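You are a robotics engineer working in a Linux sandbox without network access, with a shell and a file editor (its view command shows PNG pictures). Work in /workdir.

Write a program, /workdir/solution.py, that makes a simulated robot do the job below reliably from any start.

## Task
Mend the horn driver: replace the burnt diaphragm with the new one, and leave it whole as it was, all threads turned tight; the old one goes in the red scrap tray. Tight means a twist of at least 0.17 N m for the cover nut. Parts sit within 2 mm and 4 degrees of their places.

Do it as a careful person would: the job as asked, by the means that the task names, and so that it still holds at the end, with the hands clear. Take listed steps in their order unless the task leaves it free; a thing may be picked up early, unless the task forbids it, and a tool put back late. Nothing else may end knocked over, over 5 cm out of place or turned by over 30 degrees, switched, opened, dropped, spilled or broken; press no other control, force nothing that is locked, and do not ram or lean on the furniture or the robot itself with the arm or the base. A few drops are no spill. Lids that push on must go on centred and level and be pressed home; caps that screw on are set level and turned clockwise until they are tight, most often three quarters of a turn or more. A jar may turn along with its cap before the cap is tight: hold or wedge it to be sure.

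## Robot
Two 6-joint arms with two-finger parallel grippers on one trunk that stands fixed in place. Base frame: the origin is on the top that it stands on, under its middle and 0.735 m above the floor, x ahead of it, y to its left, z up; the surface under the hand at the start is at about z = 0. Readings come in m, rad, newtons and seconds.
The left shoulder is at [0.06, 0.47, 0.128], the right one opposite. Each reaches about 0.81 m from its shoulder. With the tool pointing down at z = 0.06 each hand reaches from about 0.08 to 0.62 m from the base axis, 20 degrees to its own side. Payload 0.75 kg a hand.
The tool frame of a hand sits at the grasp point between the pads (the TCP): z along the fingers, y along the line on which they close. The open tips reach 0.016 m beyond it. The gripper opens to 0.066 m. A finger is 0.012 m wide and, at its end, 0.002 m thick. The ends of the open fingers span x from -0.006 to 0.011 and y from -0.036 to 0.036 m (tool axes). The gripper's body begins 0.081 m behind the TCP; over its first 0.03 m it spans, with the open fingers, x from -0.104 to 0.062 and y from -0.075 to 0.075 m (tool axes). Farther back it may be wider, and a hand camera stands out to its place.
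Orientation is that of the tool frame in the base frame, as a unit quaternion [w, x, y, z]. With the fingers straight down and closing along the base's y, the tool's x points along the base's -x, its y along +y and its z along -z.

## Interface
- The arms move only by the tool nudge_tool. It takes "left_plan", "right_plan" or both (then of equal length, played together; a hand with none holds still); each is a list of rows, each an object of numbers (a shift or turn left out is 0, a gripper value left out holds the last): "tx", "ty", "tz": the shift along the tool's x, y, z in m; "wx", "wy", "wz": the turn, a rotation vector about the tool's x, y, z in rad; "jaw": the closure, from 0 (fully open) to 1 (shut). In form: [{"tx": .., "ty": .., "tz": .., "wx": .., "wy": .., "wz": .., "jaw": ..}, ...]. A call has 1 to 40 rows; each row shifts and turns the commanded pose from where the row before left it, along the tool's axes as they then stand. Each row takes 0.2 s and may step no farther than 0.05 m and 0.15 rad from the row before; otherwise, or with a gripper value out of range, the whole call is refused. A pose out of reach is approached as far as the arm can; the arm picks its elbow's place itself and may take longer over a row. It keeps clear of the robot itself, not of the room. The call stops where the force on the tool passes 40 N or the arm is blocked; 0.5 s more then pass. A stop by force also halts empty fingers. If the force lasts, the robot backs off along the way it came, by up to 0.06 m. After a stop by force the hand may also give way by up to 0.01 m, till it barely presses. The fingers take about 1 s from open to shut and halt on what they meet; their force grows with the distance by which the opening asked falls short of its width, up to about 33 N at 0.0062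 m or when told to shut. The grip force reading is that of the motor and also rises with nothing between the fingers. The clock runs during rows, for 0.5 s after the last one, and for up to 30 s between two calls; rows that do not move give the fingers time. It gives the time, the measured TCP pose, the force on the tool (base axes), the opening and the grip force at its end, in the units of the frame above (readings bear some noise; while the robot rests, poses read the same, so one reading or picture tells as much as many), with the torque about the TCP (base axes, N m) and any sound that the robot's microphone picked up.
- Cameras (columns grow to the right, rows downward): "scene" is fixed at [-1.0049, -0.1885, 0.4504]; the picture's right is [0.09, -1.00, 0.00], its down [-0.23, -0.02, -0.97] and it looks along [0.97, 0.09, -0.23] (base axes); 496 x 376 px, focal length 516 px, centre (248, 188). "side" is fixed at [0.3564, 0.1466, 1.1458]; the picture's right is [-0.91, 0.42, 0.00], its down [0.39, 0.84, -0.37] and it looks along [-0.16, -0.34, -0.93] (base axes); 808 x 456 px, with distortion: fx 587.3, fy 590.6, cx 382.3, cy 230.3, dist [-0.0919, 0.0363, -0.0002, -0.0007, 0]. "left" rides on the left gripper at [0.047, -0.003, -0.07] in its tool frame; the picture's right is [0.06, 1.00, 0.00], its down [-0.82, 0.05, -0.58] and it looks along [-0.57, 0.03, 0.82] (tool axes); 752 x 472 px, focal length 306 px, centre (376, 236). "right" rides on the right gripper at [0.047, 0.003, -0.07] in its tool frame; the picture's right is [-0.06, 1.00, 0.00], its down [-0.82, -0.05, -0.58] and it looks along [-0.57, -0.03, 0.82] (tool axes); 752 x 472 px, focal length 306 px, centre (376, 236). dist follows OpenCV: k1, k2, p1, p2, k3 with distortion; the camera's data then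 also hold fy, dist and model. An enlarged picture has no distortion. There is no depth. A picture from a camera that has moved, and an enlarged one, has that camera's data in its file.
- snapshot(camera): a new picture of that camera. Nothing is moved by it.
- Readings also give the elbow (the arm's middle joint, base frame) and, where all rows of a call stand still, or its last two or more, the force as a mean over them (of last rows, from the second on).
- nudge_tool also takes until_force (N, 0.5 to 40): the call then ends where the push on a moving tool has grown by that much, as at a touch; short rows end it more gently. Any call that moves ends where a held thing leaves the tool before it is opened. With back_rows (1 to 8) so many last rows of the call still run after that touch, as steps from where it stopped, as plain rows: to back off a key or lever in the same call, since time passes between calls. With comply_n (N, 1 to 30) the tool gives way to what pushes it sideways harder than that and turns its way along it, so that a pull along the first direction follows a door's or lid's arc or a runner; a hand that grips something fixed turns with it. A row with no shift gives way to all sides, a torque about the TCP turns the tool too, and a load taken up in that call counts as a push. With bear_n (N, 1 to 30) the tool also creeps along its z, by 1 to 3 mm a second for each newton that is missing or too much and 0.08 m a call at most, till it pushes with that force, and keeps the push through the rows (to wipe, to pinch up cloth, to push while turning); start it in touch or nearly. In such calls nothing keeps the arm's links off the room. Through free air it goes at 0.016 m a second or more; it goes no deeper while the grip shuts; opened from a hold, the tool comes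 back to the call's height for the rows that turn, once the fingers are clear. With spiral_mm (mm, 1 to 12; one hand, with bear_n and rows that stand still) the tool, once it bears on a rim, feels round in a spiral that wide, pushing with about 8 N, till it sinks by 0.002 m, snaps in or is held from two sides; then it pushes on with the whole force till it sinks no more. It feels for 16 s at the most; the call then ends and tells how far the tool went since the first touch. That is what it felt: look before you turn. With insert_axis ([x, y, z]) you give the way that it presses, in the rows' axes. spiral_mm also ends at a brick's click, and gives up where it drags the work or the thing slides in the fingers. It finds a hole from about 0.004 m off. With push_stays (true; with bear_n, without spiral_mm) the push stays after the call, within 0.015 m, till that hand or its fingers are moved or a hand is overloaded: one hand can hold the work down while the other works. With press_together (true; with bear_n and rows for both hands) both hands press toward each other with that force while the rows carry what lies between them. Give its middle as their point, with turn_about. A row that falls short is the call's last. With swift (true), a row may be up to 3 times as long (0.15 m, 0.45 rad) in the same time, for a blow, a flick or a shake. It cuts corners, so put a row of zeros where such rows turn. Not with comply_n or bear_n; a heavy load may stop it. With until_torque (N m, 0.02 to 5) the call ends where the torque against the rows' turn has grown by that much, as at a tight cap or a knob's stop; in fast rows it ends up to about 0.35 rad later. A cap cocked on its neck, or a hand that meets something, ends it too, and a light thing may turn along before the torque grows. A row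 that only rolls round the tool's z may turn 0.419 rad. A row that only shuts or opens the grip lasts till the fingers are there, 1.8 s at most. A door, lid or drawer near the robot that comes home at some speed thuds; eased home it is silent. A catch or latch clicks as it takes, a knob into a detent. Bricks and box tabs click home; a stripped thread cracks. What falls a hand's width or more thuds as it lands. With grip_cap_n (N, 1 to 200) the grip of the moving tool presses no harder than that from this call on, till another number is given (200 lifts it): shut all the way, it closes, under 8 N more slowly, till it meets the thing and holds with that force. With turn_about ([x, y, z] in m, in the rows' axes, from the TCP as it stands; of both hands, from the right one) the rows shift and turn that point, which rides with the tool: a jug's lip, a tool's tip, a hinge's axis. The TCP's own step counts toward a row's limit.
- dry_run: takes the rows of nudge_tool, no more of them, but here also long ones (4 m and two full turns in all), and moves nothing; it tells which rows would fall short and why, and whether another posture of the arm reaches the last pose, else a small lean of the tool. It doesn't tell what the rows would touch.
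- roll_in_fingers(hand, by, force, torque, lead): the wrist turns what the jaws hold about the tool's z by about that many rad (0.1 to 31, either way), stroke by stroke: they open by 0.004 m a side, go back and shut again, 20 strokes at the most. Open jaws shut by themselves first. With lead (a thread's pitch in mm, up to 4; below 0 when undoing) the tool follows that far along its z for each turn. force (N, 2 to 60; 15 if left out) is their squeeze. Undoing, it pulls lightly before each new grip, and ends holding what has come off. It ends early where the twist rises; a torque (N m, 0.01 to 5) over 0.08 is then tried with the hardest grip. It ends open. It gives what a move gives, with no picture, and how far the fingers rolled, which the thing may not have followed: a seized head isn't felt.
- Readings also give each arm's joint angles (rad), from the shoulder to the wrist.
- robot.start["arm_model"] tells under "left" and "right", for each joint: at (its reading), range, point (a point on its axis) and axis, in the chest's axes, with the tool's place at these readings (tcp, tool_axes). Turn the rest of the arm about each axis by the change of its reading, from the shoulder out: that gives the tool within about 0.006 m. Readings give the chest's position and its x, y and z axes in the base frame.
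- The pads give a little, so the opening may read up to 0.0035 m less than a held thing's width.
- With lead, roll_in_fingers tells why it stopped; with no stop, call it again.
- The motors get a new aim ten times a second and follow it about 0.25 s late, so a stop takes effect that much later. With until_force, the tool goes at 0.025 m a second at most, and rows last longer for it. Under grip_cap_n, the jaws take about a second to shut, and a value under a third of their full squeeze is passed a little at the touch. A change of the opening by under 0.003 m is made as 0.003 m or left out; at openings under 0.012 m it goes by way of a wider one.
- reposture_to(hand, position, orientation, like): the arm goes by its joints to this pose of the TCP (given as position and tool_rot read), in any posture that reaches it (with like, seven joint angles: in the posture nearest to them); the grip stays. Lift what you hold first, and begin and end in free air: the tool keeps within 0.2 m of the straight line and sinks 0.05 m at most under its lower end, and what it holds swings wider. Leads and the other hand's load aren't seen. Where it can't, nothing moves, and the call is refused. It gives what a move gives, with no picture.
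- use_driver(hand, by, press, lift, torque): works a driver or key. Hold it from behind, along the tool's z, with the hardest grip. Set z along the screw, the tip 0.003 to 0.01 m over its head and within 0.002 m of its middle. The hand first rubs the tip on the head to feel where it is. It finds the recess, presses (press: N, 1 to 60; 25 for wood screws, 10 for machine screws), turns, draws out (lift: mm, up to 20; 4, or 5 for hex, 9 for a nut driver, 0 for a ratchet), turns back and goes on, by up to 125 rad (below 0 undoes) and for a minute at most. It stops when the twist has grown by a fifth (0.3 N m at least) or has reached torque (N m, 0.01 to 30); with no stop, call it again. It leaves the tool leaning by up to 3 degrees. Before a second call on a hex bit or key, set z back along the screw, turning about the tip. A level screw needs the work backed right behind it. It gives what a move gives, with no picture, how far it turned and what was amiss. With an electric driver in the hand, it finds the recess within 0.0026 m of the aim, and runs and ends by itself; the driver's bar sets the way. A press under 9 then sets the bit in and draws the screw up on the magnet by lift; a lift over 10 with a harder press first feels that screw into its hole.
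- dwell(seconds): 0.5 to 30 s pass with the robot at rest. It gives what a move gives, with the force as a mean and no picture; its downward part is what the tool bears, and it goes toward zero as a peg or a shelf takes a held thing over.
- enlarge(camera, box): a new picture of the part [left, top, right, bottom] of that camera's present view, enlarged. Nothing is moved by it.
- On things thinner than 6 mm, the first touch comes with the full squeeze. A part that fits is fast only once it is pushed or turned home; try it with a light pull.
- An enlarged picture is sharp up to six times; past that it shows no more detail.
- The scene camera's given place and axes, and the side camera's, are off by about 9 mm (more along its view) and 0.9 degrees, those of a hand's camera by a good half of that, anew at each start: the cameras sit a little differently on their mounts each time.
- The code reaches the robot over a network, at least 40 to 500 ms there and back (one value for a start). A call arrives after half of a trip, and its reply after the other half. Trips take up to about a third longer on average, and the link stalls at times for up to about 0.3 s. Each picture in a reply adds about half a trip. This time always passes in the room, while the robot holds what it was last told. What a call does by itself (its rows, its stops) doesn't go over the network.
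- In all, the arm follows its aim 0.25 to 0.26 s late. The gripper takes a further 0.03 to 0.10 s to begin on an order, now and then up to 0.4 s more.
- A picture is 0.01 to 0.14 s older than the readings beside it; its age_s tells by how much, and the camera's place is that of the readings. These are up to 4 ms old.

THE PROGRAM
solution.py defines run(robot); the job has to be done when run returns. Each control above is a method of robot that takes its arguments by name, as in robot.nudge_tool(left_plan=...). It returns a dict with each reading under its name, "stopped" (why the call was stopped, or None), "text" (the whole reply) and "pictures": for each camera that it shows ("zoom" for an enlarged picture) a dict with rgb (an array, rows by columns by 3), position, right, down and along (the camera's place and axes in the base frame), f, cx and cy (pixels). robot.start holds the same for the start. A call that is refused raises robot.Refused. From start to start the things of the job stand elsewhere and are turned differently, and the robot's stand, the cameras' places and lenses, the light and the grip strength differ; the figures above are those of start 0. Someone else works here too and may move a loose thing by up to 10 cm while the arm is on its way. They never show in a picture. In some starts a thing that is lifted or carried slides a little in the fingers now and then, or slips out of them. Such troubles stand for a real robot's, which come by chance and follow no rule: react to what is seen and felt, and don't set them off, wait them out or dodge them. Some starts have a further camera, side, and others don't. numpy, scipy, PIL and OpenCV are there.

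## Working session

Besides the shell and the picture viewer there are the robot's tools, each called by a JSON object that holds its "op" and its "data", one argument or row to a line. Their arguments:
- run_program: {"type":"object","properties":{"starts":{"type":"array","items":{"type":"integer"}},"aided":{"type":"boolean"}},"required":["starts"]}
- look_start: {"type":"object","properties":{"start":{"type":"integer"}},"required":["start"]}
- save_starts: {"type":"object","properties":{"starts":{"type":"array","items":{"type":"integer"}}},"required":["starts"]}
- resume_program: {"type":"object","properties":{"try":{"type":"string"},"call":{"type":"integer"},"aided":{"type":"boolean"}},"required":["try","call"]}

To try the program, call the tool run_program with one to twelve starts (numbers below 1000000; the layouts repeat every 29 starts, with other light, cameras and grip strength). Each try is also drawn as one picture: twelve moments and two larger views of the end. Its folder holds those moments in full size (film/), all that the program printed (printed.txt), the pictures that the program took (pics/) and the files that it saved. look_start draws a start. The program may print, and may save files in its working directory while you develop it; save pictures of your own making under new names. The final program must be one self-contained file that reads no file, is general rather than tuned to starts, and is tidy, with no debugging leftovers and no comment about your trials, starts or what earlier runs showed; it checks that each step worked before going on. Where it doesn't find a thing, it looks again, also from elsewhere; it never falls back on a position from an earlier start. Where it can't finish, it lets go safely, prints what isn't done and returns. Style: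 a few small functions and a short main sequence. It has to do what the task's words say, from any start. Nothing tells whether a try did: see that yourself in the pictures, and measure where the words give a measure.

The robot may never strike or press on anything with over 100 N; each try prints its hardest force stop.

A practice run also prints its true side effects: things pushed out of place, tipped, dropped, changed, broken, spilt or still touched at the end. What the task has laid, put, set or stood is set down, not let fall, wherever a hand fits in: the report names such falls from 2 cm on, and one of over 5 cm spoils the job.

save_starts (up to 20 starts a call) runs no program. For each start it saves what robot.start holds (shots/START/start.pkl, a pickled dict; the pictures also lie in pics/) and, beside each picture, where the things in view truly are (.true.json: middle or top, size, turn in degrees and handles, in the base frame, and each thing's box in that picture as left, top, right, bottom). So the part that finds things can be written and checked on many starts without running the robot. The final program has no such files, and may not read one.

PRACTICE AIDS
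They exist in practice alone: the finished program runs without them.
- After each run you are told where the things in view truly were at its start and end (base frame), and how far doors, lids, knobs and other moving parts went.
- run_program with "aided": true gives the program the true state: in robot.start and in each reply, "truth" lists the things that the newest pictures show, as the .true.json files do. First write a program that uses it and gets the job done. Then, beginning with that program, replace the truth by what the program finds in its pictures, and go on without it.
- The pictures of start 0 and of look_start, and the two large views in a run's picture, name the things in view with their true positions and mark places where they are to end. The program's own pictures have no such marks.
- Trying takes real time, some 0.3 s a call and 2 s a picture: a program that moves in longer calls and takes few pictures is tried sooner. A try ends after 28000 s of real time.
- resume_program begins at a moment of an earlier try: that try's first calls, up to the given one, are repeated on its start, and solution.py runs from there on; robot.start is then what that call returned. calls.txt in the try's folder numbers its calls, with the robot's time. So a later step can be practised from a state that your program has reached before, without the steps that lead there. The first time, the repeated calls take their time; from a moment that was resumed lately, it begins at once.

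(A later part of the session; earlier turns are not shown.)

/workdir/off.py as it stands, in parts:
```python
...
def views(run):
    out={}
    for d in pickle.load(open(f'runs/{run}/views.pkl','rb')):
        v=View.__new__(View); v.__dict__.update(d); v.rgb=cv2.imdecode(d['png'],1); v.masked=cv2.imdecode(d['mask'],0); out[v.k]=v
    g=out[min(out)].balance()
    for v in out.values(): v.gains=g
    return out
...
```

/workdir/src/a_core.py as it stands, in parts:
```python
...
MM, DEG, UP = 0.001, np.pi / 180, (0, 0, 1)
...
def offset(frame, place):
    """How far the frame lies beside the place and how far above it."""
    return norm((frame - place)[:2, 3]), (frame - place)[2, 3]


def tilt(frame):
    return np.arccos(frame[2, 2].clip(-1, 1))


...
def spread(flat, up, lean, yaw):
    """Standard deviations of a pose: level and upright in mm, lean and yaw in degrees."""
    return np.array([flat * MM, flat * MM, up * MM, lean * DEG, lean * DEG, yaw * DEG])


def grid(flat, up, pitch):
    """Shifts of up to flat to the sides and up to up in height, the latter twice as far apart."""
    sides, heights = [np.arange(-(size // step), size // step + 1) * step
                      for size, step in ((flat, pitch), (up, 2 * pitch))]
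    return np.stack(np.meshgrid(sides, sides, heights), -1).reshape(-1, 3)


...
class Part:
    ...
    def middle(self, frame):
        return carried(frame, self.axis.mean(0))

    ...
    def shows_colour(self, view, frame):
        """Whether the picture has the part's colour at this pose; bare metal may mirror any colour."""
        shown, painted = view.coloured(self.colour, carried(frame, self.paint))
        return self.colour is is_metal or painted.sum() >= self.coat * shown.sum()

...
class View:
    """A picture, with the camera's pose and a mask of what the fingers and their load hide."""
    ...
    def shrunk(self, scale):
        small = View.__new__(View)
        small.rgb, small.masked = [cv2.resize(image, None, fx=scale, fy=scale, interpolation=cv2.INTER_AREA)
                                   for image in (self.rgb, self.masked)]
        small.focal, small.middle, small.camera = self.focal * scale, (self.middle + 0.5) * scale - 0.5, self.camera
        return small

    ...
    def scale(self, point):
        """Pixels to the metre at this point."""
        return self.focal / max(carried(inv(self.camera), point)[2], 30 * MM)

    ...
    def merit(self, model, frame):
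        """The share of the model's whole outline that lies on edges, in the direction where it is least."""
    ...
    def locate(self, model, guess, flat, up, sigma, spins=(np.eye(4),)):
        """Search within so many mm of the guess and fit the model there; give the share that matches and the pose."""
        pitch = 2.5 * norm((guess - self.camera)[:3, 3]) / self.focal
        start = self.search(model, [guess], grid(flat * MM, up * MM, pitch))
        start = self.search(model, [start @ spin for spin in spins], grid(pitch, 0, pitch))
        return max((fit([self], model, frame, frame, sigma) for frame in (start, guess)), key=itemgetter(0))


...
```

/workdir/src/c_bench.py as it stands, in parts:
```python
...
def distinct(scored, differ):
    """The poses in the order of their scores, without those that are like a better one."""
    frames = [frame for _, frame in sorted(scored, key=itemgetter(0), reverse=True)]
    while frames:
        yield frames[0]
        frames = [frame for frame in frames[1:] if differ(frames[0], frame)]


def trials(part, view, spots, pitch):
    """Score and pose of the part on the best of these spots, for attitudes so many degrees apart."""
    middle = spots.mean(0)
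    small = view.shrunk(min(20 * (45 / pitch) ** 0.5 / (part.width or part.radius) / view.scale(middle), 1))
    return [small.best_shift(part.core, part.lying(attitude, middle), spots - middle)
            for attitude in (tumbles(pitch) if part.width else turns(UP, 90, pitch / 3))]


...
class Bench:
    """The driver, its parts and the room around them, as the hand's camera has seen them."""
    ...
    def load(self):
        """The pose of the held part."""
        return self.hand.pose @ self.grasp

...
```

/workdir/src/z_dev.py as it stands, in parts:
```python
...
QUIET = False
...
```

{"op": "run_program", "data": {
  "starts": [210,211,212,213,214,215,216,217,218],
  "aided": true
}}

```text
start 210: the program ran to its end; ended at 1290 s after 719 calls; force stops 0; side effects: none; picture: runs/026_start210/film.png
truly, at the start (base frame, m): new diaphragm middle [0.018, -0.1, 0.011], turned -148.0 degrees; back cover middle [0.145, -0.074, 0.073], turned -45.0 degrees; cover nut middle [0.114, -0.043, 0.072], turned -45.0 degrees; cover nut middle [0.176, -0.105, 0.072], turned -45.0 degrees; red scrap tray top [0.293, -0.237, 0.004], turned -45.0 degrees; red scrap tray middle [0.293, -0.237, 0.015], turned -45.0 degrees; leaflet middle [0.377, -0.011, 0.133], turned -54.0 degrees
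truly, at the end (base frame, m): new diaphragm middle [-0.046, -0.18, 0.011], turned -141.0 degrees; back cover middle [0.078, -0.265, 0.013], turned -154.0 degrees; cover nut middle [0.031, -0.174, 0.007], turned -109.0 degrees; cover nut middle [0.166, -0.212, 0.007], turned -73.0 degrees; burnt diaphragm middle [0.145, -0.074, 0.064], turned -45.0 degrees; red scrap tray top [0.293, -0.237, 0.004], turned -45.0 degrees; red scrap tray middle [0.293, -0.237, 0.015], turned -45.0 degrees; leaflet middle [0.377, -0.011, 0.133], turned -54.0 degrees
89 set_down RAISED Mishap('the new diaphragm did not stay as it was put') t 117.8 [  -6.03 -188.81   37.88] yaw 120 lean 46 F [0.3, 4.8, -2.9] gap 0.0
the new diaphragm did not stay as it was put
175 set_down RAISED Mishap('the new diaphragm did not stay as it was put') t 242.9 [   2.76 -191.27   37.46] yaw 150 lean 46 F [1.2, 4.2, -3.1] gap 0.
the new diaphragm did not stay as it was put
304 set_down RAISED Mishap('the first nut did not stay as it was put') t 527.6 [  70.31 -198.49   40.04] yaw 140 lean 46 F [1.2, 1.9, -3.6] gap 0.0361
the first nut did not stay as it was put
336 set_down RAISED Mishap('the first nut did not stay as it was put') t 572.4 [  58.71 -205.79   41.44] yaw 141 lean 46 F [0.4, 2.9, -3.4] gap 0.0361
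the first nut did not stay as it was put
===== end real 2689 cpu 317
ALL DONE

start 211: the program ran to its end; ended at 1403 s after 822 calls; force stops 0; side effects: none; picture: runs/026_start211/film.png
truly, at the start (base frame, m): new diaphragm middle [0.118, -0.027, 0.011], turned -136.0 degrees; back cover middle [0.216, -0.145, 0.073], turned -45.0 degrees; cover nut middle [0.185, -0.114, 0.072], turned -45.0 degrees; cover nut middle [0.247, -0.176, 0.072], turned -45.0 degrees; red scrap tray top [0.364, -0.308, 0.004], turned -45.0 degrees; red scrap tray middle [0.364, -0.308, 0.015], turned -45.0 degrees
truly, at the end (base frame, m): new diaphragm middle [0.001, -0.18, 0.011], turned -117.0 degrees; back cover middle [0.051, -0.29, 0.013], turned -161.0 degrees; cover nut middle [0.227, 0.0, 0.007], turned 14.0 degrees; cover nut middle [0.346, -0.181, 0.007], turned 20.0 degrees; red scrap tray top [0.364, -0.308, 0.004], turned -45.0 degrees; red scrap tray middle [0.364, -0.308, 0.015], turned -45.0 degrees; leaflet middle [0.356, 0.068, 0.133], turned -49.0 degrees
124 set_down RAISED Mishap('the new diaphragm did not stay as it was put') t 128.1 [  49.22 -183.15   39.45] yaw 149 lean 46 F [1.9, 3.2, -4.0] gap 0.
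the new diaphragm did not stay as it was put
237 set_down RAISED Mishap('the new diaphragm did not stay as it was put') t 301.8 [  33.95 -144.62   41.84] yaw -151 lean 47 F [-0.4, -2.9, -1.5] gap
the new diaphragm did not stay as it was put
372 set_down RAISED Mishap('the first nut did not stay as it was put') t 589.4 [114.73 -64.74  24.16] yaw -126 lean 35 F [0.3, 5.9, -2.6] gap 0.0362
the first nut did not stay as it was put
444 set_down RAISED Mishap('the first nut did not stay as it was put') t 707.0 [152.73   1.7   26.84] yaw 110 lean 45 F [2.6, 6.8, -4.2] gap 0.0362
the first nut did not stay as it was put
===== end real 2860 cpu 321
ALL DONE

start 212: the program ran to its end; ended at 1337 s after 877 calls; force stops 0; side effects: none; picture: runs/026_start212/film.png
truly, at the start (base frame, m): new diaphragm middle [0.132, -0.044, 0.011], turned 147.0 degrees; back cover middle [0.216, -0.145, 0.073], turned -45.0 degrees; cover nut middle [0.185, -0.114, 0.072], turned -45.0 degrees; cover nut middle [0.247, -0.176, 0.072], turned -45.0 degrees; red scrap tray top [0.364, -0.308, 0.004], turned -45.0 degrees; red scrap tray middle [0.364, -0.308, 0.015], turned -45.0 degrees; leaflet middle [0.361, 0.003, 0.133], turned -36.0 degrees
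truly, at the end (base frame, m): new diaphragm middle [0.062, -0.284, 0.011], turned -48.0 degrees; back cover middle [0.224, -0.379, 0.013], turned -63.0 degrees; cover nut middle [0.032, -0.181, 0.007], turned -143.0 degrees; cover nut middle [0.223, -0.283, 0.007], turned 6.0 degrees; burnt diaphragm middle [0.216, -0.145, 0.064], turned -45.0 degrees; red scrap tray top [0.364, -0.308, 0.004], turned -45.0 degrees; red scrap tray middle [0.364, -0.308, 0.015], turned -45.0 degrees; leaflet middle [0.361, 0.003, 0.133], turned -36.0 degrees
134 set_down RAISED Mishap('the new diaphragm did not stay as it was put') t 150.9 [  40.99 -195.91   40.13] yaw 148 lean 46 F [1.0, 2.3, -3.8] gap 0.
the new diaphragm did not stay as it was put
190 set_down RAISED Mishap('the new diaphragm did not stay as it was put') t 226.9 [  -4.69 -191.89   50.84] yaw -150 lean 2 F [1.1, 0.6, -4.1] gap 0.
the new diaphragm did not stay as it was put
  ! 249 stopped in row 5 (right hand): the held thing left the tool; the commanded pose is now the measured one  [-0.5, -2.5, -0.8] 0.0076
249 set_down RAISED Mishap('the part slipped out') t 307.7 [  32.31 -181.29  124.24] yaw -17 lean 1 F [-0.5, -2.5, -0.8] gap 0.0076
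the part slipped out
255 set_down RAISED Mishap('the new diaphragm slipped out') t 316.6 [  63.61 -189.29   61.24] yaw -17 lean 46 F [2.3, -3.7, 0.7] gap 0.0
===== end real 2905 cpu 281
ALL DONE

start 213: the program ran to its end; ended at 1167 s after 930 calls; force stops 1, the hardest at 49 N; side effects: none; picture: runs/026_start213/film.png
truly, at the start (base frame, m): new diaphragm middle [0.05, -0.104, 0.011], turned 60.0 degrees; back cover middle [0.216, -0.145, 0.073], turned -45.0 degrees; cover nut middle [0.185, -0.114, 0.072], turned -45.0 degrees; cover nut middle [0.247, -0.176, 0.072], turned -45.0 degrees; red scrap tray top [0.364, -0.308, 0.004], turned -45.0 degrees; red scrap tray middle [0.364, -0.308, 0.015], turned -45.0 degrees; leaflet middle [0.449, -0.037, 0.133], turned -43.0 degrees
truly, at the end (base frame, m): new diaphragm middle [-0.005, -0.187, 0.011], turned 139.0 degrees; back cover middle [0.174, -0.323, 0.013], turned 129.0 degrees; cover nut middle [0.123, 0.102, 0.007], turned -34.0 degrees; cover nut middle [0.351, -0.174, 0.007], turned 10.0 degrees; burnt diaphragm middle [0.216, -0.145, 0.064], turned -45.0 degrees; red scrap tray top [0.364, -0.308, 0.004], turned -45.0 degrees; red scrap tray middle [0.364, -0.308, 0.015], turned -45.0 degrees; leaflet middle [0.449, -0.037, 0.133], turned -43.0 degrees
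134 set_down RAISED Mishap('the new diaphragm did not stay as it was put') t 138.6 [  36.68 -189.83   40.34] yaw 150 lean 46 F [0.8, 3.3, -4.6] gap 0.
the new diaphragm did not stay as it was put
218 set_down RAISED Mishap('the new diaphragm did not stay as it was put') t 275.7 [  33.29 -178.25   38.52] yaw -168 lean 47 F [-1.3, -1.1, -4.8] gap
the new diaphragm did not stay as it was put
335 set_down RAISED Mishap('the first nut did not stay as it was put') t 537.8 [138.92 -28.32  24.85] yaw -136 lean 36 F [0.3, 6.8, -4.0] gap 0.0363
the first nut did not stay as it was put
  ! 697 stopped in row 12 (right hand): the force on the tool passed its limit at 49 N (the readings are from after the stop); the commanded pose is n
697 set_down RAISED Mishap('the hand met something') t 727.1 [156.8  -26.08  71.04] yaw -60 lean 36 F [-2.2, -4.2, -0.1] gap 0.022
===== end real 2637 cpu 218
ALL DONE

start 214: the program ran to its end; ended at 1290 s after 780 calls; force stops 0; side effects: none; picture: runs/026_start214/film.png
truly, at the start (base frame, m): new diaphragm middle [0.109, -0.049, 0.011], turned -87.0 degrees; back cover middle [0.216, -0.145, 0.073], turned -45.0 degrees; cover nut middle [0.185, -0.114, 0.072], turned -45.0 degrees; cover nut middle [0.247, -0.176, 0.072], turned -45.0 degrees; red scrap tray top [0.364, -0.308, 0.004], turned -45.0 degrees; red scrap tray middle [0.364, -0.308, 0.015], turned -45.0 degrees; leaflet middle [0.378, -0.054, 0.133], turned -44.0 degrees
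truly, at the end (base frame, m): new diaphragm middle [-0.063, -0.137, 0.011], turned -43.0 degrees; back cover middle [0.094, -0.277, 0.013], turned 169.0 degrees; cover nut middle [0.047, -0.166, 0.007], turned -21.0 degrees; cover nut middle [0.229, -0.283, 0.007], turned 32.0 degrees; burnt diaphragm middle [0.216, -0.145, 0.064], turned -45.0 degrees; red scrap tray top [0.364, -0.308, 0.004], turned -45.0 degrees; red scrap tray middle [0.364, -0.308, 0.015], turned -45.0 degrees; leaflet middle [0.378, -0.054, 0.133], turned -44.0 degrees
  ! 95 stopped in row 17 (right hand): the held thing left the tool; the commanded pose is now the measured one  [-0.3, -2.1, -0.3] 0.0055
95 set_down RAISED Mishap('the part slipped out') t 107.5 [   9.06 -155.72   18.55] yaw 151 lean 46 F [-0.3, -2.1, -0.3] gap 0.0055
the part slipped out
103 set_down RAISED Mishap('the new diaphragm slipped out') t 120.2 [ -18.64 -143.42   61.45] yaw 151 lean 46 F [-1.6, -5.0, 0.7] gap 0.0
103 recover RAISED Mishap('the new diaphragm slipped out') t 120.2 [ -18.64 -143.42   61.45] yaw 151 lean 46 F [-1.6, -5.0, 0.7] gap 0.0
the new diaphragm slipped out
352 set_down RAISED Mishap('the first nut did not stay as it was put') t 561.1 [  58.18 -207.91   34.59] yaw 53 lean 47 F [-1.7, 4.6, -3.8] gap 0.0361
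the first nut did not stay as it was put
===== end real 2649 cpu 274
ALL DONE

start 215: the program ran to its end; ended at 1240 s after 732 calls; force stops 0; side effects: none; picture: runs/026_start215/film.png
truly, at the start (base frame, m): new diaphragm middle [0.044, -0.125, 0.011], turned -153.0 degrees; back cover middle [0.145, -0.074, 0.073], turned -45.0 degrees; cover nut middle [0.114, -0.043, 0.072], turned -45.0 degrees; cover nut middle [0.176, -0.105, 0.072], turned -45.0 degrees; red scrap tray top [0.293, -0.237, 0.004], turned -45.0 degrees; red scrap tray middle [0.293, -0.237, 0.015], turned -45.0 degrees
truly, at the end (base frame, m): new diaphragm middle [0.0, -0.192, 0.011], turned 155.0 degrees; back cover middle [-0.057, -0.341, 0.013], turned 14.0 degrees; cover nut middle [0.076, -0.215, 0.007], turned -175.0 degrees; cover nut middle [0.159, -0.21, 0.007], turned 51.0 degrees; burnt diaphragm middle [0.145, -0.074, 0.064], turned -45.0 degrees; red scrap tray top [0.295, -0.236, 0.004], turned -46.0 degrees; red scrap tray middle [0.295, -0.236, 0.015], turned -46.0 degrees
  ! 72 stopped in row 17 (right hand): the held thing left the tool; the commanded pose is now the measured one  [-1.4, -3.2, 0.0] 0.0402
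72 set_down RAISED Mishap('the part slipped out') t 101.0 [  15.79 -173.66   27.67] yaw 148 lean 46 F [-1.4, -3.2, 0.0] gap 0.0402
the part slipped out
82 set_down RAISED Mishap('the new diaphragm slipped out') t 114.4 [ -13.81 -154.76   64.37] yaw 148 lean 47 F [3.0, 4.6, -1.5] gap 0.0
82 recover RAISED Mishap('the new diaphragm slipped out') t 114.4 [ -13.81 -154.76   64.37] yaw 148 lean 47 F [3.0, 4.6, -1.5] gap 0.0
the new diaphragm slipped out
154 set_down RAISED Mishap('the new diaphragm did not stay as it was put') t 212.4 [  24.15 -211.68   41.99] yaw 149 lean 46 F [0.3, 2.8, -4.5] gap 0.
the new diaphragm did not stay as it was put
===== end real 2561 cpu 268
ALL DONE

start 216: the program ran to its end; ended at 1187 s after 852 calls; force stops 0; side effects: none; picture: runs/026_start216/film.png
truly, at the start (base frame, m): new diaphragm middle [0.12, -0.029, 0.011], turned -67.0 degrees; back cover middle [0.216, -0.145, 0.073], turned -45.0 degrees; cover nut middle [0.185, -0.114, 0.072], turned -45.0 degrees; cover nut middle [0.247, -0.176, 0.072], turned -45.0 degrees; red scrap tray top [0.364, -0.308, 0.004], turned -45.0 degrees; red scrap tray middle [0.364, -0.308, 0.015], turned -45.0 degrees; leaflet middle [0.316, 0.092, 0.133], turned -58.0 degrees
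truly, at the end (base frame, m): new diaphragm middle [0.004, -0.169, 0.011], turned -11.0 degrees; back cover middle [0.104, -0.276, 0.013], turned 164.0 degrees; cover nut middle [0.079, -0.134, 0.007], turned -3.0 degrees; cover nut middle [0.229, -0.284, 0.007], turned 1.0 degrees; burnt diaphragm middle [0.216, -0.145, 0.064], turned -45.0 degrees; red scrap tray top [0.364, -0.308, 0.004], turned -45.0 degrees; red scrap tray middle [0.364, -0.308, 0.015], turned -45.0 degrees; leaflet middle [0.316, 0.092, 0.133], turned -58.0 degrees
110 set_down RAISED Mishap('the new diaphragm did not stay as it was put') t 116.8 [  55.48 -188.35   31.63] yaw 153 lean 48 F [1.3, 4.4, -4.0] gap 0.
the new diaphragm did not stay as it was put
213 set_down RAISED Mishap('the new diaphragm did not stay as it was put') t 245.5 [  40.86 -149.51   36.16] yaw -149 lean 47 F [-1.0, -2.7, -1.0] gap
the new diaphragm did not stay as it was put
402 set_down RAISED Mishap('the first nut did not stay as it was put') t 506.3 [142.16 -49.11  28.79] yaw -130 lean 47 F [-3.2, -10.3, 0.4] gap 0.0365
the first nut did not stay as it was put
439 set_down RAISED Mishap('the first nut did not stay as it was put') t 551.3 [ 88.96 -95.51  24.69] yaw 54 lean 45 F [-0.6, 5.0, -3.6] gap 0.036
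the first nut did not stay as it was put
===== end real 2717 cpu 310
ALL DONE

start 217: the program ran to its end; ended at 1141 s after 663 calls; force stops 1, the hardest at 40 N; side effects: none; picture: runs/026_start217/film.png
truly, at the start (base frame, m): new diaphragm middle [0.089, -0.228, 0.011], turned -108.0 degrees; back cover middle [0.145, -0.074, 0.073], turned -45.0 degrees; cover nut middle [0.114, -0.043, 0.072], turned -45.0 degrees; cover nut middle [0.176, -0.105, 0.072], turned -45.0 degrees; red scrap tray top [0.293, -0.237, 0.004], turned -45.0 degrees; red scrap tray middle [0.293, -0.237, 0.015], turned -45.0 degrees
truly, at the end (base frame, m): new diaphragm middle [0.073, -0.297, 0.011], turned 104.0 degrees; back cover middle [-0.069, -0.18, 0.013], turned -11.0 degrees; cover nut middle [0.032, -0.188, 0.007], turned 100.0 degrees; cover nut middle [0.174, -0.203, 0.007], turned -26.0 degrees; burnt diaphragm middle [0.145, -0.074, 0.064], turned -45.0 degrees; red scrap tray top [0.293, -0.237, 0.004], turned -45.0 degrees; red scrap tray middle [0.293, -0.237, 0.015], turned -45.0 degrees; leaflet middle [0.289, 0.073, 0.133], turned -44.0 degrees
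57 set_down RAISED Mishap('the new diaphragm did not stay as it was put') t 104.6 [  63.86 -237.68   35.07] yaw 1 lean 48 F [0.2, -0.1, -4.4] gap 0.06
the new diaphragm did not stay as it was put
260 set_down RAISED Mishap('the first nut did not stay as it was put') t 473.4 [  62.29 -195.83   37.9 ] yaw -51 lean 36 F [0.7, 4.3, -2.6] gap 0.0362
the first nut did not stay as it was put
294 set_down RAISED Mishap('the first nut did not stay as it was put') t 529.4 [  14.99 -183.03   38.5 ] yaw -139 lean 37 F [-0.7, 0.7, -4.2] gap 0.03
the first nut did not stay as it was put
384 set_down RAISED Mishap('the first nut did not stay as it was put') t 611.7 [  -0.81 -219.53   36.2 ] yaw 33 lean 47 F [0.7, 0.7, -4.5] gap 0.0361
the first nut did not stay as it was put
===== end real 2254 cpu 175
ALL DONE

start 218: the program ran to its end; ended at 1414 s after 833 calls; force stops 0; side effects: none; picture: runs/026_start218/film.png
truly, at the start (base frame, m): new diaphragm middle [0.069, -0.112, 0.011], turned 42.0 degrees; back cover middle [0.216, -0.145, 0.073], turned -45.0 degrees; cover nut middle [0.185, -0.114, 0.072], turned -45.0 degrees; cover nut middle [0.247, -0.176, 0.072], turned -45.0 degrees; red scrap tray top [0.364, -0.308, 0.004], turned -45.0 degrees; red scrap tray middle [0.364, -0.308, 0.015], turned -45.0 degrees; leaflet middle [0.369, -0.014, 0.133], turned -40.0 degrees
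truly, at the end (base frame, m): new diaphragm middle [-0.115, -0.122, 0.011], turned 82.0 degrees; back cover middle [0.099, -0.282, 0.013], turned 130.0 degrees; cover nut middle [0.036, -0.17, 0.007], turned -72.0 degrees; cover nut middle [0.226, -0.284, 0.007], turned -9.0 degrees; burnt diaphragm middle [0.216, -0.145, 0.064], turned -45.0 degrees; red scrap tray top [0.364, -0.308, 0.004], turned -45.0 degrees; red scrap tray middle [0.364, -0.308, 0.015], turned -45.0 degrees; leaflet middle [0.369, -0.014, 0.133], turned -40.0 degrees
  ! 98 stopped in row 15 (right hand): the held thing left the tool; the commanded pose is now the measured one  [-0.2, 0.8, -2.3] 0.0369
98 set_down RAISED Mishap('the part slipped out') t 103.9 [ -13.1  -151.19   20.27] yaw 155 lean 46 F [-0.2, 0.8, -2.3] gap 0.0369
the part slipped out
106 set_down RAISED Mishap('the new diaphragm slipped out') t 117.4 [ -45.8  -146.29   62.17] yaw 156 lean 46 F [0.2, 1.6, 2.5] gap 0.0
106 recover RAISED Mishap('the new diaphragm slipped out') t 117.4 [ -45.8  -146.29   62.17] yaw 156 lean 46 F [0.2, 1.6, 2.5] gap 0.0
the new diaphragm slipped out
146 set_down RAISED Mishap('the new diaphragm did not stay as it was put') t 189.8 [ -70.3  -147.59   30.27] yaw 134 lean 46 F [-2.5, 4.8, -3.7] gap 0
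the new diaphragm did not stay as it was put
===== end real 2842 cpu 267
ALL DONE
```

```bash
cd /workdir; for r in runs/026_*; do echo $r; grep -h "^ROLL" $r/trace.txt | sed -E 's/truth \[\(\[([^]]*)\], [^,]*, ([0-9]+), .*\]\)\]/T \2/' | cut -c6-100; done
```

```text
runs/026_start210
flip new diaphragm 12 200 from 180 skew -144 believed 26 T 180 90
flip new diaphragm 12 200 from 0 skew 0 believed 1 truth [] 141
right new diaphragm 12 200 from 179 skew -146 believed 15 T 0 176
right new diaphragm 12 200 from 0 skew -1 believed 1 T 0 210
flip first nut 12 200 from 179 skew -145 believed 89 T 90 305
flip first nut 12 200 from 89 skew -90 believed 1 T 180 337
flip first nut 12 200 from 2 skew 0 believed 1 truth [] 382
right first nut 12 200 from 179 skew -148 believed 0 T 90 415
right first nut 12 200 from 91 skew 89 believed 52 T 0 488
right first nut 12 200 from 8 skew 0 believed 1 T 0 522
flip cover 12 200 from 179 skew 136 believed 3 truth [] 643
right cover 12 200 from 177 skew 132 believed 37 T 0 675
right cover 12 200 from 0 skew -1 believed 1 T 0 719
runs/026_start211
flip new diaphragm 12 200 from 180 skew -144 believed 26 T 180 125
flip new diaphragm 12 200 from 179 skew 0 believed 1 T 180 197
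right new diaphragm 12 200 from 179 skew -147 believed 15 T 0 238
right new diaphragm 12 200 from 2 skew 0 believed 1 T 0 268
flip first nut 12 200 from 179 skew 154 believed 79 T 0 373
flip first nut 12 200 from 164 skew -155 believed 107 T 0 445
flip first nut 12 200 from 179 skew 137 believed 88 T 90 501
flip first nut 12 200 from 88 skew 125 believed 79 T 90 535
right first nut 12 200 from 101 skew -65 believed 11 T 0 603
flip cover 12 200 from 179 skew -146 believed 3 T 180 740
right cover 12 200 from 177 skew 137 believed 1 T 180 770
right cover 12 200 from 179 skew -145 believed 1 T 0 822
runs/026_start212
flip new diaphragm 7 12 from 180 skew -143 believed 31 T 180 135
flip new diaphragm 7 12 from 13 skew -1 believed 0 T 180 191
flip new diaphragm 7 12 from 3 skew -1 believed 1 truth [] 222
right new diaphragm 7 12 from 179 skew -143 believed 179 T 0 250
right new diaphragm 7 12 from 0 skew 0 believed 1 T 0 289
flip first nut 7 12 from 178 skew -144 believed 91 T 90 400
flip first nut 7 12 from 90 skew -90 believed 6 truth [] 435
flip first nut 7 12 from 1 skew 0 believed 1 T 180 469
right first nut 7 12 from 179 skew 134 believed 2 T 90 548
right first nut 7 12 from 90 skew -89 believed 2 T 0 622
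flip cover 7 12 from 179 skew 132 believed 95 T 180 770
flip cover 7 12 from 0 skew -1 believed 1 truth [] 809
right cover 7 12 from 179 skew -143 believed 15 T 0 842
right cover 7 12 from 1 skew 1 believed 0 T 0 877
runs/026_start213
flip new diaphragm 12 200 from 180 skew -145 believed 29 T 180 135
flip new diaphragm 12 200 from 0 skew -1 believed 0 truth [] 189
right new diaphragm 12 200 from 180 skew -146 believed 1 T 0 219
right new diaphragm 12 200 from 2 skew 0 believed 1 T 0 246
flip first nut 12 200 from 179 skew 155 believed 109 T 0 336
flip first nut 12 200 from 168 skew 157 believed 2 T 0 387
right first nut 12 200 from 178 skew -149 believed 173 T 3 698
right first nut 12 200 from 2 skew 24 believed 0 T 0 740
flip cover 12 200 from 180 skew -144 believed 1 T 180 861
right cover 12 200 from 179 skew -144 believed 12 T 0 893
right cover 12 200 from 1 skew 0 believed 0 T 0 930
runs/026_start214
flip new diaphragm 12 200 from 180 skew -143 believed 179 T 178 96
flip new diaphragm 12 200 from 180 skew 36 believed 1 T 180 183
right new diaphragm 12 200 from 179 skew 132 believed 1 T 0 219
flip first nut 12 200 from 179 skew -142 believed 78 T 90 353
flip first nut 12 200 from 77 skew -89 believed 6 T 180 409
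flip first nut 12 200 from 1 skew 1 believed 1 T 180 444
right first nut 12 200 from 179 skew 134 believed 90 T 90 487
right first nut 12 200 from 90 skew 90 believed 50 T 0 521
right first nut 12 200 from 17 skew 21 believed 1 T 0 569
flip cover 12 200 from 179 skew -141 believed 15 T 180 689
flip cover 12 200 from 1 skew 0 believed 0 truth [] 719
right cover 12 200 from 180 skew -142 believed 11 T 0 747
right cover 12 200 from 2 skew 0 believed 1 T 0 780
runs/026_start215
flip new diaphragm 7 12 from 180 skew -144 believed 178 T 117 73
flip new diaphragm 7 12 from 2 skew 1 believed 1 truth [] 122
right new diaphragm 7 12 from 179 skew -143 believed 34 T 0 155
right new diaphragm 7 12 from 0 skew 0 believed 0 T 0 187
flip first nut 7 12 from 179 skew -146 believed 85 T 90 283
flip first nut 7 12 from 85 skew -90 believed 7 T 180 320
flip first nut 7 12 from 1 skew 0 believed 1 truth [] 353
right first nut 7 12 from 179 skew -147 believed 88 T 90 389
right first nut 7 12 from 87 skew -91 believed 10 T 0 423
flip cover 7 12 from 179 skew -144 believed 11 T 180 554
flip cover 7 12 from 1 skew -1 believed 1 T 180 586
right cover 7 12 from 179 skew 135 believed 99 T 180 631
right cover 7 12 from 179 skew -144 believed 100 T 180 710
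runs/026_start216
flip new diaphragm 18 200 from 180 skew -143 believed 35 T 180 111
flip new diaphragm 18 200 from 179 skew 1 believed 0 T 180 182
right new diaphragm 18 200 from 180 skew -143 believed 3 T 0 214
right new diaphragm 18 200 from 1 skew 0 believed 1 T 0 246
flip first nut 18 200 from 179 skew -145 believed 87 T 90 403
flip first nut 18 200 from 87 skew -90 believed 5 truth [] 440
flip first nut 18 200 from 1 skew 0 believed 0 T 180 471
right first nut 18 200 from 180 skew -146 believed 86 T 90 554
right first nut 18 200 from 86 skew -90 believed 17 T 0 659
right first nut 18 200 from 1 skew 1 believed 1 T 0 704
flip cover 18 200 from 180 skew 134 believed 2 T 180 823
right cover 18 200 from 178 skew -142 believed 2 T 0 852
runs/026_start217
flip new diaphragm 12 200 from 180 skew -145 believed 27 T 180 58
flip new diaphragm 12 200 from 0 skew 0 believed 0 T 180 93
right new diaphragm 12 200 from 180 skew -143 believed 2 T 0 129
flip first nut 12 200 from 179 skew 135 believed 90 T 90 261
flip first nut 12 200 from 89 skew 90 believed 51 T 180 295
flip first nut 12 200 from 177 skew -137 believed 91 T 90 385
flip first nut 12 200 from 91 skew 88 believed 44 T 180 421
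right first nut 12 200 from 8 skew 25 believed 1 T 180 483
flip cover 12 200 from 180 skew -143 believed 0 T 180 601
right cover 12 200 from 180 skew -142 believed 9 T 0 634
right cover 12 200 from 0 skew 0 believed 0 T 0 663
runs/026_start218
flip new diaphragm 7 12 from 180 skew -142 believed 178 T 0 99
flip new diaphragm 7 12 from 180 skew -143 believed 38 T 180 147
flip new diaphragm 7 12 from 179 skew 12 believed 2 truth [] 221
right new diaphragm 7 12 from 178 skew -143 believed 21 T 0 253
right new diaphragm 7 12 from 0 skew 0 believed 1 T 0 286
flip first nut 7 12 from 179 skew -141 believed 88 T 90 376
flip first nut 7 12 from 88 skew -90 believed 5 truth [] 410
flip first nut 7 12 from 0 skew 0 believed 0 truth [] 445
right first nut 7 12 from 180 skew -144 believed 90 T 90 528
right first nut 7 12 from 90 skew -90 believed 43 T 0 563
right first nut 7 12 from 1 skew 2 believed 1 T 0 611
flip cover 7 12 from 179 skew -142 believed 13 T 180 738
flip cover 7 12 from 0 skew 0 believed 0 T 180 769
right cover 7 12 from 180 skew -142 believed 12 T 0 802
right cover 7 12 from 0 skew 0 believed 0 T 0 833
```

```bash
cd /workdir && grep -n -B14 -A8 "  ! 697" runs/026_start213/trace.txt | cut -c1-190; echo; grep -n -B12 -A6 "force on the tool" runs/026_start217/trace.txt | cut -c1-190
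```

```text
472-    dry_run  row 1, 2 (row 1: joint 2, 5 at its end (1 is at the shoulder); short by 0.139 m a
473-    dry_run  row 1, 2 (row 1: joint 2, 5 at its end (1 is at the shoulder); short by 0.124 m a
474-    dry_run  row 1, 2 (row 1: joint 5 at its end (1 is at the shoulder); short by 0.081 m and 
475-    dry_run  row 1, 2 (row 1: joint 5 at its end (1 is at the shoulder); short by 0.073 m and 
476-    dry_run  row 1, 2 (row 1: joint 5 at its end (1 is at the shoulder); short by 0.09 m and 1
477-    dry_run  row 1 (row 1: joint 5 at its end (1 is at the shoulder); short by 0.074 m and 2.4
478-    696 check_grasp NUT 4 0.65 [ 0.25 -0.38 -0.16] mm [ 0.24  0.09 -0.04] deg at [175.18 -49.23  46.11]
479-    696 check_grasp NUT 10 0.63 [ 0.26 -0.38 -0.16] mm [ 0.26  0.13 -0.09] deg at [175.19 -49.23  46.12]
480-    696 check_grasp NUT 10 0.65 [ 0.44 -0.67  0.47] mm [ 8.45  4.55 -0.28] deg at [175.18 -49.21  46.07]
481-    696 check_grasp NUT 10 0.66 [ 0.58 -0.86  1.15] mm [16.84  8.57 -0.49] deg at [175.17 -49.19  46.03]
482-    696 check_grasp NUT 10 0.51 [-0.26  0.75 -0.17] mm [-8.51 -4.23 -0.16] deg at [175.22 -49.01  47.2 ]
483-    696 check_grasp NUT 10 0.54 [ 0.34 -0.61  1.79] mm [22.8  12.18  0.03] deg at [174.86 -48.84  45.91]
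484-    696 check_grasp NUT 10 0.52 [-0.53  1.32 -0.47] mm [-16.76  -8.38  -0.  ] deg at [175.27 -49.01  47.3 ]
485-    696 check_grasp NUT 10 0.71 [ 10.83   1.99 -12.4 ] mm [12.3   8.02  8.52] deg at [188.73 -52.2   35.06]
486:  ! 697 stopped in row 12 (right hand): the force on the tool passed its limit at 49 N (the readings are from after the stop); the commanded pose is now the measured one  [-2.2, -4.2, -0
487-697 set_down RAISED Mishap('the hand met something') t 727.1 [156.8  -26.08  71.04] yaw -60 lean 36 F [-2.2, -4.2, -0.1] gap 0.022
488-ROLL right first nut 12 200 from 178 skew -149 believed 173 truth [([0.152, -0.021, 0.051], -38.0, 3, [0.044, 0.059])] 698
489-the hand met something
490-    705 check_grasp NUT 4 0.38 [-2.92 -5.17  0.81] mm [-1.15  0.18  3.43] deg at [106.06  98.08  42.2 ]
491-    705 check_grasp NUT 10 0.56 [-9.51 -2.85 12.87] mm [-12.35  -6.51  -9.13] deg at [105.96  89.02  52.26]
492-    705 check_grasp NUT 10 0.58 [-10.33  -1.52  11.75] mm [-3.85 -2.61 -8.24] deg at [105.95  89.14  52.2 ]
493-    705 check_grasp NUT 10 0.78 [ -7.98 -10.15 -20.01] mm [-6.69  2.3  -8.11] deg at [102.5   92.9   35.88]
494-    press 12 200 [0. 0. 0.] [ 1.4  8.4 -7.7] mm [ 1.92 -0.19  0.03] deg [1.1, 0.7, 14.1] 0.022 33.0

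238-    417 check_grasp other 4 0.28 [-0.07 -0.26  0.57] mm [-0.01 -0.09  0.09] deg at [  28.43 -187.24    5.96]
239-    417 check_grasp other 10 0.66 [ 0.55 -1.22  2.41] mm [-13.82  -7.33  -0.1 ] deg at [  30.8  -190.96    8.74]
240-    420 sees other 10 0.37 [ 2.47 -3.84 -5.53] mm [ 6.3  -5.43 -9.12] deg at [  33.27 -194.81    3.21]
241-420 set_down RAISED Mishap('the first nut did not stay as it was put') t 662.5 [  45.89 -221.23   42.3 ] yaw -58 lean 36 F [1.5, 4.3, -2.4] gap 0.0361
242-ROLL flip first nut 12 200 from 91 skew 88 believed 44 truth [([0.03, -0.192, 0.007], 100.0, 180, [0.0, 0.013])] 421
243-the first nut did not stay as it was put
244-    428 sees NUT 20 0.47 [ 3.69 -7.62 -8.26] mm [-1.08 -0.47 -0.1 ] deg at [  29.73 -190.85    9.78]
245-    sighting 431 first nut 0.87 tilt 15 [32, -194, -1]
246-432 find first nut t 675.0 [  29.44 -182.77  147.63] yaw -58 lean 0 F [0.2, 0.4, -3.9] gap 0.066
247-    439 sees NUT 20 0.81 [-0.09  3.25  4.29] mm [ 4.54  3.29 -0.37] deg at [  33.12 -192.32   -2.52]
248-    441 sees NUT 5 0.83 [ 0.27 -0.84 -0.78] mm [ 0.57 -0.23 -0.15] deg at [  33.39 -193.16   -3.3 ]
249-    446 sees NUT 4 0.68 [-0.31  0.42 -0.74] mm [ 0.65  0.77 -0.41] deg at [  33.09 -192.74   -4.04]
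250:  ! 447 stopped in row 2 (right hand): the force on the tool passed its limit at 40 N (the readings are from after the stop); the commanded pose is now the measured one  [0.4, -4.4, 6.3]
251-447 reach_for RAISED Mishap('the hand met something') t 700.4 [  38.54 -194.67   16.23] yaw -35 lean 28 F [0.4, -4.4, 6.3] gap 0.0354
252-the hand met something
253-    449 sees NUT 15 0.71 [0.35 1.   0.75] mm [ 3.96 -2.08  0.41] deg at [  33.44 -191.74   -3.3 ]
254-449 recover first nut t 701.8 [  38.44 -194.67   16.23] yaw -35 lean 28 F [0.4, -2.1, 3.4] gap 0.0356
255-    454 sees NUT 20 0.45 [-0.48 -1.82 -2.39] mm [-0.9  -1.04  0.11] deg at [  32.95 -193.56   -5.69]
256-    sighting 457 first nut 0.89 tilt 12 [32, -194, 0]
```

```bash
cd /workdir && sed -n '/ROLL flip cover 7 12 from 1 /,$p' runs/026_start215/trace.txt | cut -c1-190 | head -70
```

```text
ROLL flip cover 7 12 from 1 skew -1 believed 1 truth [([0.088, -0.288, 0.013], -172.0, 180, [0.0, 0.026])] 586
    595 sees COVER 20 0.66 [-2.6   4.88  5.95] mm [-0.46  1.2   0.87] deg at [  88.12 -291.28   30.26]
    598 sees COVER 5 0.65 [0.33 0.3  0.22] mm [-0.   -0.06 -0.01] deg at [  88.45 -290.98   30.48]
    601 sees COVER 4 0.65 [ 0.78  0.59 -0.03] mm [ 0.05  0.06 -0.1 ] deg at [  89.23 -290.4    30.45]
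604 reach_for cover t 1020.2 [  96.51 -288.91   30.69] yaw -173 lean 46 F [0.9, 1.0, -3.4] gap 0.066
605 grip cover t 1021.8 [  96.51 -289.11   30.69] yaw -173 lean 46 F [2.0, 1.9, 0.2] gap 0.057
    607 check_grasp COVER 4 0.7 [-0.69  0.57 -0.11] mm [ 0.03 -0.06 -0.01] deg at [  89.14 -289.63   49.48]
    dry_run  row 2 (row 2: the arm would meet the robot's body; short by 0.013 m and 0.175 rad
    dry_run  row 2 (row 2: the arm would meet the robot's body; short by 0.013 m and 0.175 rad
    dry_run  row 2 (row 2: the arm would meet the robot's body; short by 0.013 m and 0.175 rad
    dry_run  row 2 (row 2: the arm would meet the robot's body; short by 0.013 m and 0.175 rad
    622 check_grasp COVER 4 0.74 [-0.07 -0.12 -0.14] mm [-0.34  0.02 -0.04] deg at [ 163.73 -273.75   82.97]
    press 7 12 [-75.64  -8.43  -0.  ] [-70.2  -7.7 -10.6] mm [ 0.21 -0.82 -0.08] deg [3.6, -1.8, 8.0] 0.0576 13.4
    627 check_grasp COVER 4 0.18 [-1.21 -1.73  1.21] mm [-0.51 -0.29 15.28] deg at [ 100.87 -282.01   45.46]
    627 check_grasp COVER 10 0.71 [0.32 0.01 1.93] mm [ 2.31  0.89 -0.25] deg at [  94.56 -281.04   54.38]
    630 sees COVER 10 0.15 [10.9   5.39 -1.51] mm [-0.36  1.02  0.12] deg at [ 105.46 -275.64   52.88]
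630 set_down RAISED Mishap('the cover did not stay as it was put') t 1056.8 [  65.01 -288.11   83.89] yaw -174 lean 37 F [1.0, 0.0, -4.9] gap 0.066
ROLL right cover 7 12 from 179 skew 135 believed 99 truth [([0.168, -0.271, 0.013], -162.0, 180, [0.0, 0.026])] 631
the cover did not stay as it was put
    633 sees COVER 15 0.21 [ 5.15 17.28 -1.85] mm [-32.96  -3.47   6.77] deg at [  99.71 -263.75   52.53]
    sighting 649 cover 0.49 tilt 178 [170, -281, 10]
    674 sight_driver BODY 24 0.39 [-23.22  18.58   6.24] mm [-0.18 -0.14 -0.8 ] deg at [126.85 -63.77   6.24]
    sighting 674 cover 0.85 tilt 179 [176, -279, 14]
675 find cover t 1160.4 [ -11.52 -297.63  178.83] yaw 7 lean 0 F [-0.7, 0.2, 1.8] gap 0.066
675 recover cover t 1160.4 [ -11.52 -297.63  178.83] yaw 7 lean 0 F [-0.7, 0.2, 1.8] gap 0.066
    683 sees COVER 20 0.76 [-11.13   6.44   3.21] mm [-0.87  1.9   0.68] deg at [ 164.93 -272.83   30.12]
    685 sees COVER 5 0.78 [ 0.7   0.39 -0.66] mm [-0.07 -0.01 -0.08] deg at [ 165.63 -272.44   29.45]
    689 sees COVER 4 0.83 [ 0.22  0.2  -0.49] mm [ 0.11  0.06 -0.15] deg at [ 165.85 -272.24   28.97]
689 reach_for cover t 1185.4 [ 172.18 -270.13   30.13] yaw 17 lean 37 F [0.8, 1.1, -2.2] gap 0.066
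690 grip cover t 1187.5 [ 172.18 -270.13   30.23] yaw 17 lean 37 F [3.4, 3.3, -0.3] gap 0.057
    692 check_grasp COVER 4 0.81 [-0.11  0.16  0.04] mm [ 0.23 -0.1   0.23] deg at [ 165.64 -271.25   47.49]
    701 check_grasp COVER 4 0.79 [-0.11  0.17  0.1 ] mm [-0.06 -0.42  0.63] deg at [  32.89 -316.45   85.21]
    press 7 12 [72.95 23.04 -0.  ] [-1.   0.2 -3. ] mm [-0.23  0.18 -0.17] deg [1.7, -0.1, 10.0] 0.0574 14.3
    706 check_grasp COVER 4 0.12 [-0.01 -0.16 -0.04] mm [1.2  0.06 0.89] deg at [  23.8  -319.1    49.39]
    706 check_grasp COVER 10 0.84 [-0.06  0.02  1.68] mm [  2.99 -10.59   0.32] deg at [  31.17 -316.61   58.33]
    709 sees COVER 10 0.19 [-10.5    2.36  -3.96] mm [ 0.86 -2.05 -0.24] deg at [  20.67 -314.25   54.37]
709 set_down RAISED Mishap('the cover did not stay as it was put') t 1222.2 [  57.48 -310.83   87.63] yaw -164 lean 46 F [-0.5, 0.1, -3.7] gap 0.066
ROLL right cover 7 12 from 179 skew -144 believed 100 truth [([-0.057, -0.341, 0.013], 14.0, 180, [0.0, 0.026])] 710
the cover did not stay as it was put
    712 sees COVER 15 0.28 [-15.25   0.62  -4.35] mm [-1.56  0.32 -0.84] deg at [  15.92 -315.99   53.98]
    sighting 715 cover 0.89 tilt 180 [-58, -345, 10]
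716 find cover t 1227.3 [  56.68 -314.83  146.63] yaw -164 lean 2 F [0.3, 1.0, -2.1] gap 0.066
716 recover cover t 1227.3 [  56.68 -314.83  146.63] yaw -164 lean 2 F [0.3, 1.0, -2.1] gap 0.066
    dry_run  row 2 (row 2: the arm would meet the robot's body; short by 0.031 m and 0.07 rad;
    dry_run  row 2 (row 2: the arm would meet the robot's body; short by 0.04 m and 0.175 rad;
    dry_run  row 2 (row 2: the arm would meet the robot's body; short by 0.02 m and 0.0 rad; n
    dry_run  row 2 (row 2: the arm would meet the robot's body; short by 0.016 m and 0.0 rad; 
    dry_run  row 2 (row 2: the arm would meet the robot's body; short by 0.039 m and 0.157 rad
    dry_run  row 2 (row 2: the arm would meet the robot's body; short by 0.039 m and 0.157 rad
    dry_run  row 2 (row 2: the arm would meet the robot's body; short by 0.029 m and 0.07 rad;
    dry_run  row 2 (row 2: the arm would meet the robot's body; short by 0.031 m and 0.07 rad;
    dry_run  row 2 (row 2: the arm would meet the robot's body; short by 0.044 m and 0.279 rad
    dry_run  row 2 (row 2: the arm would meet the robot's body; short by 0.049 m and 0.384 rad
    dry_run  row 2 (row 2: the arm would meet the robot's body; short by 0.028 m and 0.052 rad
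    dry_run  row 2 (row 2: the arm would meet the robot's body; short by 0.039 m and 0.157 rad
    dry_run  row 2 (row 2: the arm would meet the robot's body; short by 0.049 m and 0.384 rad
    dry_run  row 2 (row 2: the arm would meet the robot's body; short by 0.045 m and 0.297 rad
731 reach_for RAISED Trouble('the hand does not reach there') t 1235.8 [  56.58 -314.23  148.03] yaw -164 lean 2 F [0.0, 0.7, -1.2] gap 0.066
Traceback (most recent call last):
  File "solution.py", line 1427, in main
    turn_over(bench, part, 'right')
    ~~~~~~~~~^^^^^^^^^^^^^^^^^^^^^^
  File "solution.py", line 1409, in turn_over
    before = round(tilt(part.place) / DEG); reach_for(bench, part); grip(bench, part); bench.hand.rise(20 * MM, pace=4 * MM); bench.look()
                                            ~~~~~~~~~^^^^^^^^^^^^^
  File "solution.py", line 1363, in g
    try: out = f(*a, **k)
               ~^^^^^^^^^
  File "solution.py", line 987, in reach_for
    yaw, lean = grip_way(bench, part)
```

```bash
cd /workdir && export OMP_NUM_THREADS=1 && cat > /tmp/mkd.py <<'E'
exec(open('off.py').read()); QUIET=True
import os
out=[]
for run in sorted(os.listdir('runs')):
    if not run.startswith(('026',)): continue
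    raw={d['k']:d for d in pickle.load(open(f'runs/{run}/views.pkl','rb'))}
    V=views(run); last={}
    for k,v in V.items():
        for n,f,m,w in v.fits:
            if w not in ('sees','sightings') or m<0.62 or not v.truth: continue
            F=v.camera@f
            T=[t for t in v.truth if 'centre' in t and t['name'] in ('cover nut','new diaphragm') and t['foot_top_z'][0]<0.002 and norm(np.array(t['centre'][:2])-F[:2,3])<0.022]
            if not T or F[2,3]>0.04: continue
            t=T[0]; key=(t['name'],tuple(t['centre']),w)
            last[key]=last.get(key,0)+1
            if last[key]>2 or (t['tilt']==0 and last[key]>1): continue
            d=dict(raw[k]); d['gains']=v.gains
            out.append((run,k,w,t['name'],t['tilt'],F,d))
pickle.dump(out,open('/tmp/flipdata.pkl','wb'))
import collections; print(collections.Counter((o[2],o[3],o[4]) for o in out))
E
python3 /tmp/mkd.py
cat > /tmp/fd.py <<'E'
exec(open('off.py').read()); QUIET=True; cv2.setNumThreads(1)
b=Bench(None); D=pickle.load(open('/tmp/flipdata.pkl','rb')); res=[]
for run,k,w,name,tl,F,d in D[int(sys.argv[1])::2]:
    v=View.__new__(View); v.__dict__.update(d); v.rgb=cv2.imdecode(d['png'],1); v.masked=cv2.imdecode(d['mask'],0)
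    part=b.nuts[0] if 'nut' in name else b.new
    spot=np.r_[part.middle(F)[:2],0]; depth=6
    size, sigma = part.width, spread(20, depth, 8, 4)
    found, fits = trials(part, v, spot + grid(size / 2, 0, size / 20), 15), []
    small = v.shrunk(min(35 / size / v.scale(spot), 1))
    for guess in islice(distinct(found, lambda one, other: one[:3, 2] @ other[:3, 2] < 0.85), 6):
        _, seen = small.locate(part.model, guess, 3, depth, sigma, part.spins)
        m, seen = v.locate(part.model, seen, 2, 0, sigma, part.spins)
        likely = abs(offset(seen, guess)[1]) < (depth + 12) * MM and part.shows_colour(v, seen)
        fits.append((v.merit(part.model, seen)*likely,m,seen))
    res.append((run,k,w,name,tl,fits))
pickle.dump(res,open(f'/tmp/fd{sys.argv[1]}.pkl','wb'))
E
time (timeout 550 python3 /tmp/fd.py 0 & timeout 550 python3 /tmp/fd.py 1; wait)
cat > /tmp/fr.py <<'E'
exec(open('off.py').read())
R=pickle.load(open('/tmp/fd0.pkl','rb'))+pickle.load(open('/tmp/fd1.pkl','rb')); import collections; C=collections.Counter()
for run,k,w,name,tl,fits in sorted(R,key=lambda r:r[3:5]):
    best=max(fits,key=itemgetter(0)); ok=abs(tilt(best[2])/DEG-tl)<30; C[name,tl,w,bool(ok)]+=1
    if not ok: print(run[4:],k,w,name,tl,[(round(float(a),2),round(tilt(f)/DEG)) for a,m,f in fits])
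print(sorted(C.items()))
E
python3 /tmp/fr.py
```

```text
Counter({('sees', 'cover nut', 0): 34, ('sees', 'cover nut', 90): 32, ('sees', 'new diaphragm', 180): 28, ('sees', 'new diaphragm', 0): 26, ('sightings', 'new diaphragm', 0): 19, ('sightings', 'new diaphragm', 180): 18, ('sees', 'cover nut', 180): 17, ('sightings', 'cover nut', 90): 8, ('sightings', 'cover nut', 180): 7, ('sightings', 'cover nut', 0): 7})
start217 540 sees cover nut 0 [(0.4, 43), (0.35, 144), (0.6, 24), (0.7, 47), (0.44, 159), (0.17, 118)]
start210 457 sightings cover nut 90 [(0.3, 100), (0.34, 112), (0.3, 84), (0.4, 154), (0.43, 97), (0.44, 136)]
start216 618 sightings cover nut 90 [(0.27, 143), (0.39, 63), (0.51, 40), (0.36, 89), (0.42, 144), (0.45, 106)]
start214 414 sightings cover nut 180 [(0.68, 160), (0.56, 22), (0.4, 132), (0.68, 25), (0.56, 23), (0.59, 153)]
start217 441 sees cover nut 180 [(0.94, 5), (0.78, 178), (0.91, 6), (0.89, 6), (0.35, 142), (0.3, 144)]
start217 482 sees cover nut 180 [(1.0, 5), (0.92, 179), (0.98, 7), (0.98, 8), (0.93, 179), (0.5, 145)]
start217 300 sightings cover nut 180 [(1.0, 1), (1.0, 3), (0.92, 179), (1.0, 3), (0.92, 179), (0.55, 135)]
start217 439 sees cover nut 180 [(0.98, 5), (0.89, 177), (1.0, 6), (0.95, 6), (0.89, 177), (0.45, 142)]
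start212 173 sees new diaphragm 180 [(0.49, 6), (0.69, 172), (0.69, 1), (0.69, 1), (0.67, 172), (0.61, 172)]
start212 203 sees new diaphragm 180 [(0.49, 10), (0.65, 173), (0.66, 5), (0.39, 12), (0.42, 31), (0.57, 174)]
start216 181 sees new diaphragm 180 [(0.47, 8), (0.61, 173), (0.68, 1), (0.66, 1), (0.67, 170), (0.53, 39)]
[(('cover nut', 0, 'sees', False), 1), (('cover nut', 0, 'sees', True), 33), (('cover nut', 0, 'sightings', True), 7), (('cover nut', 90, 'sees', True), 32), (('cover nut', 90, 'sightings', False), 2), (('cover nut', 90, 'sightings', True), 6), (('cover nut', 180, 'sees', False), 3), (('cover nut', 180, 'sees', True), 14), (('cover nut', 180, 'sightings', False), 2), (('cover nut', 180, 'sightings', True), 5), (('new diaphragm', 0, 'sees', True), 26), (('new diaphragm', 0, 'sightings', True), 19), (('new diaphragm', 180, 'sees', False), 3), (('new diaphragm', 180, 'sees', True), 25), (('new diaphragm', 180, 'sightings', True), 18)]
real	2m19.704s
user	4m32.058s
sys	0m3.780s
```

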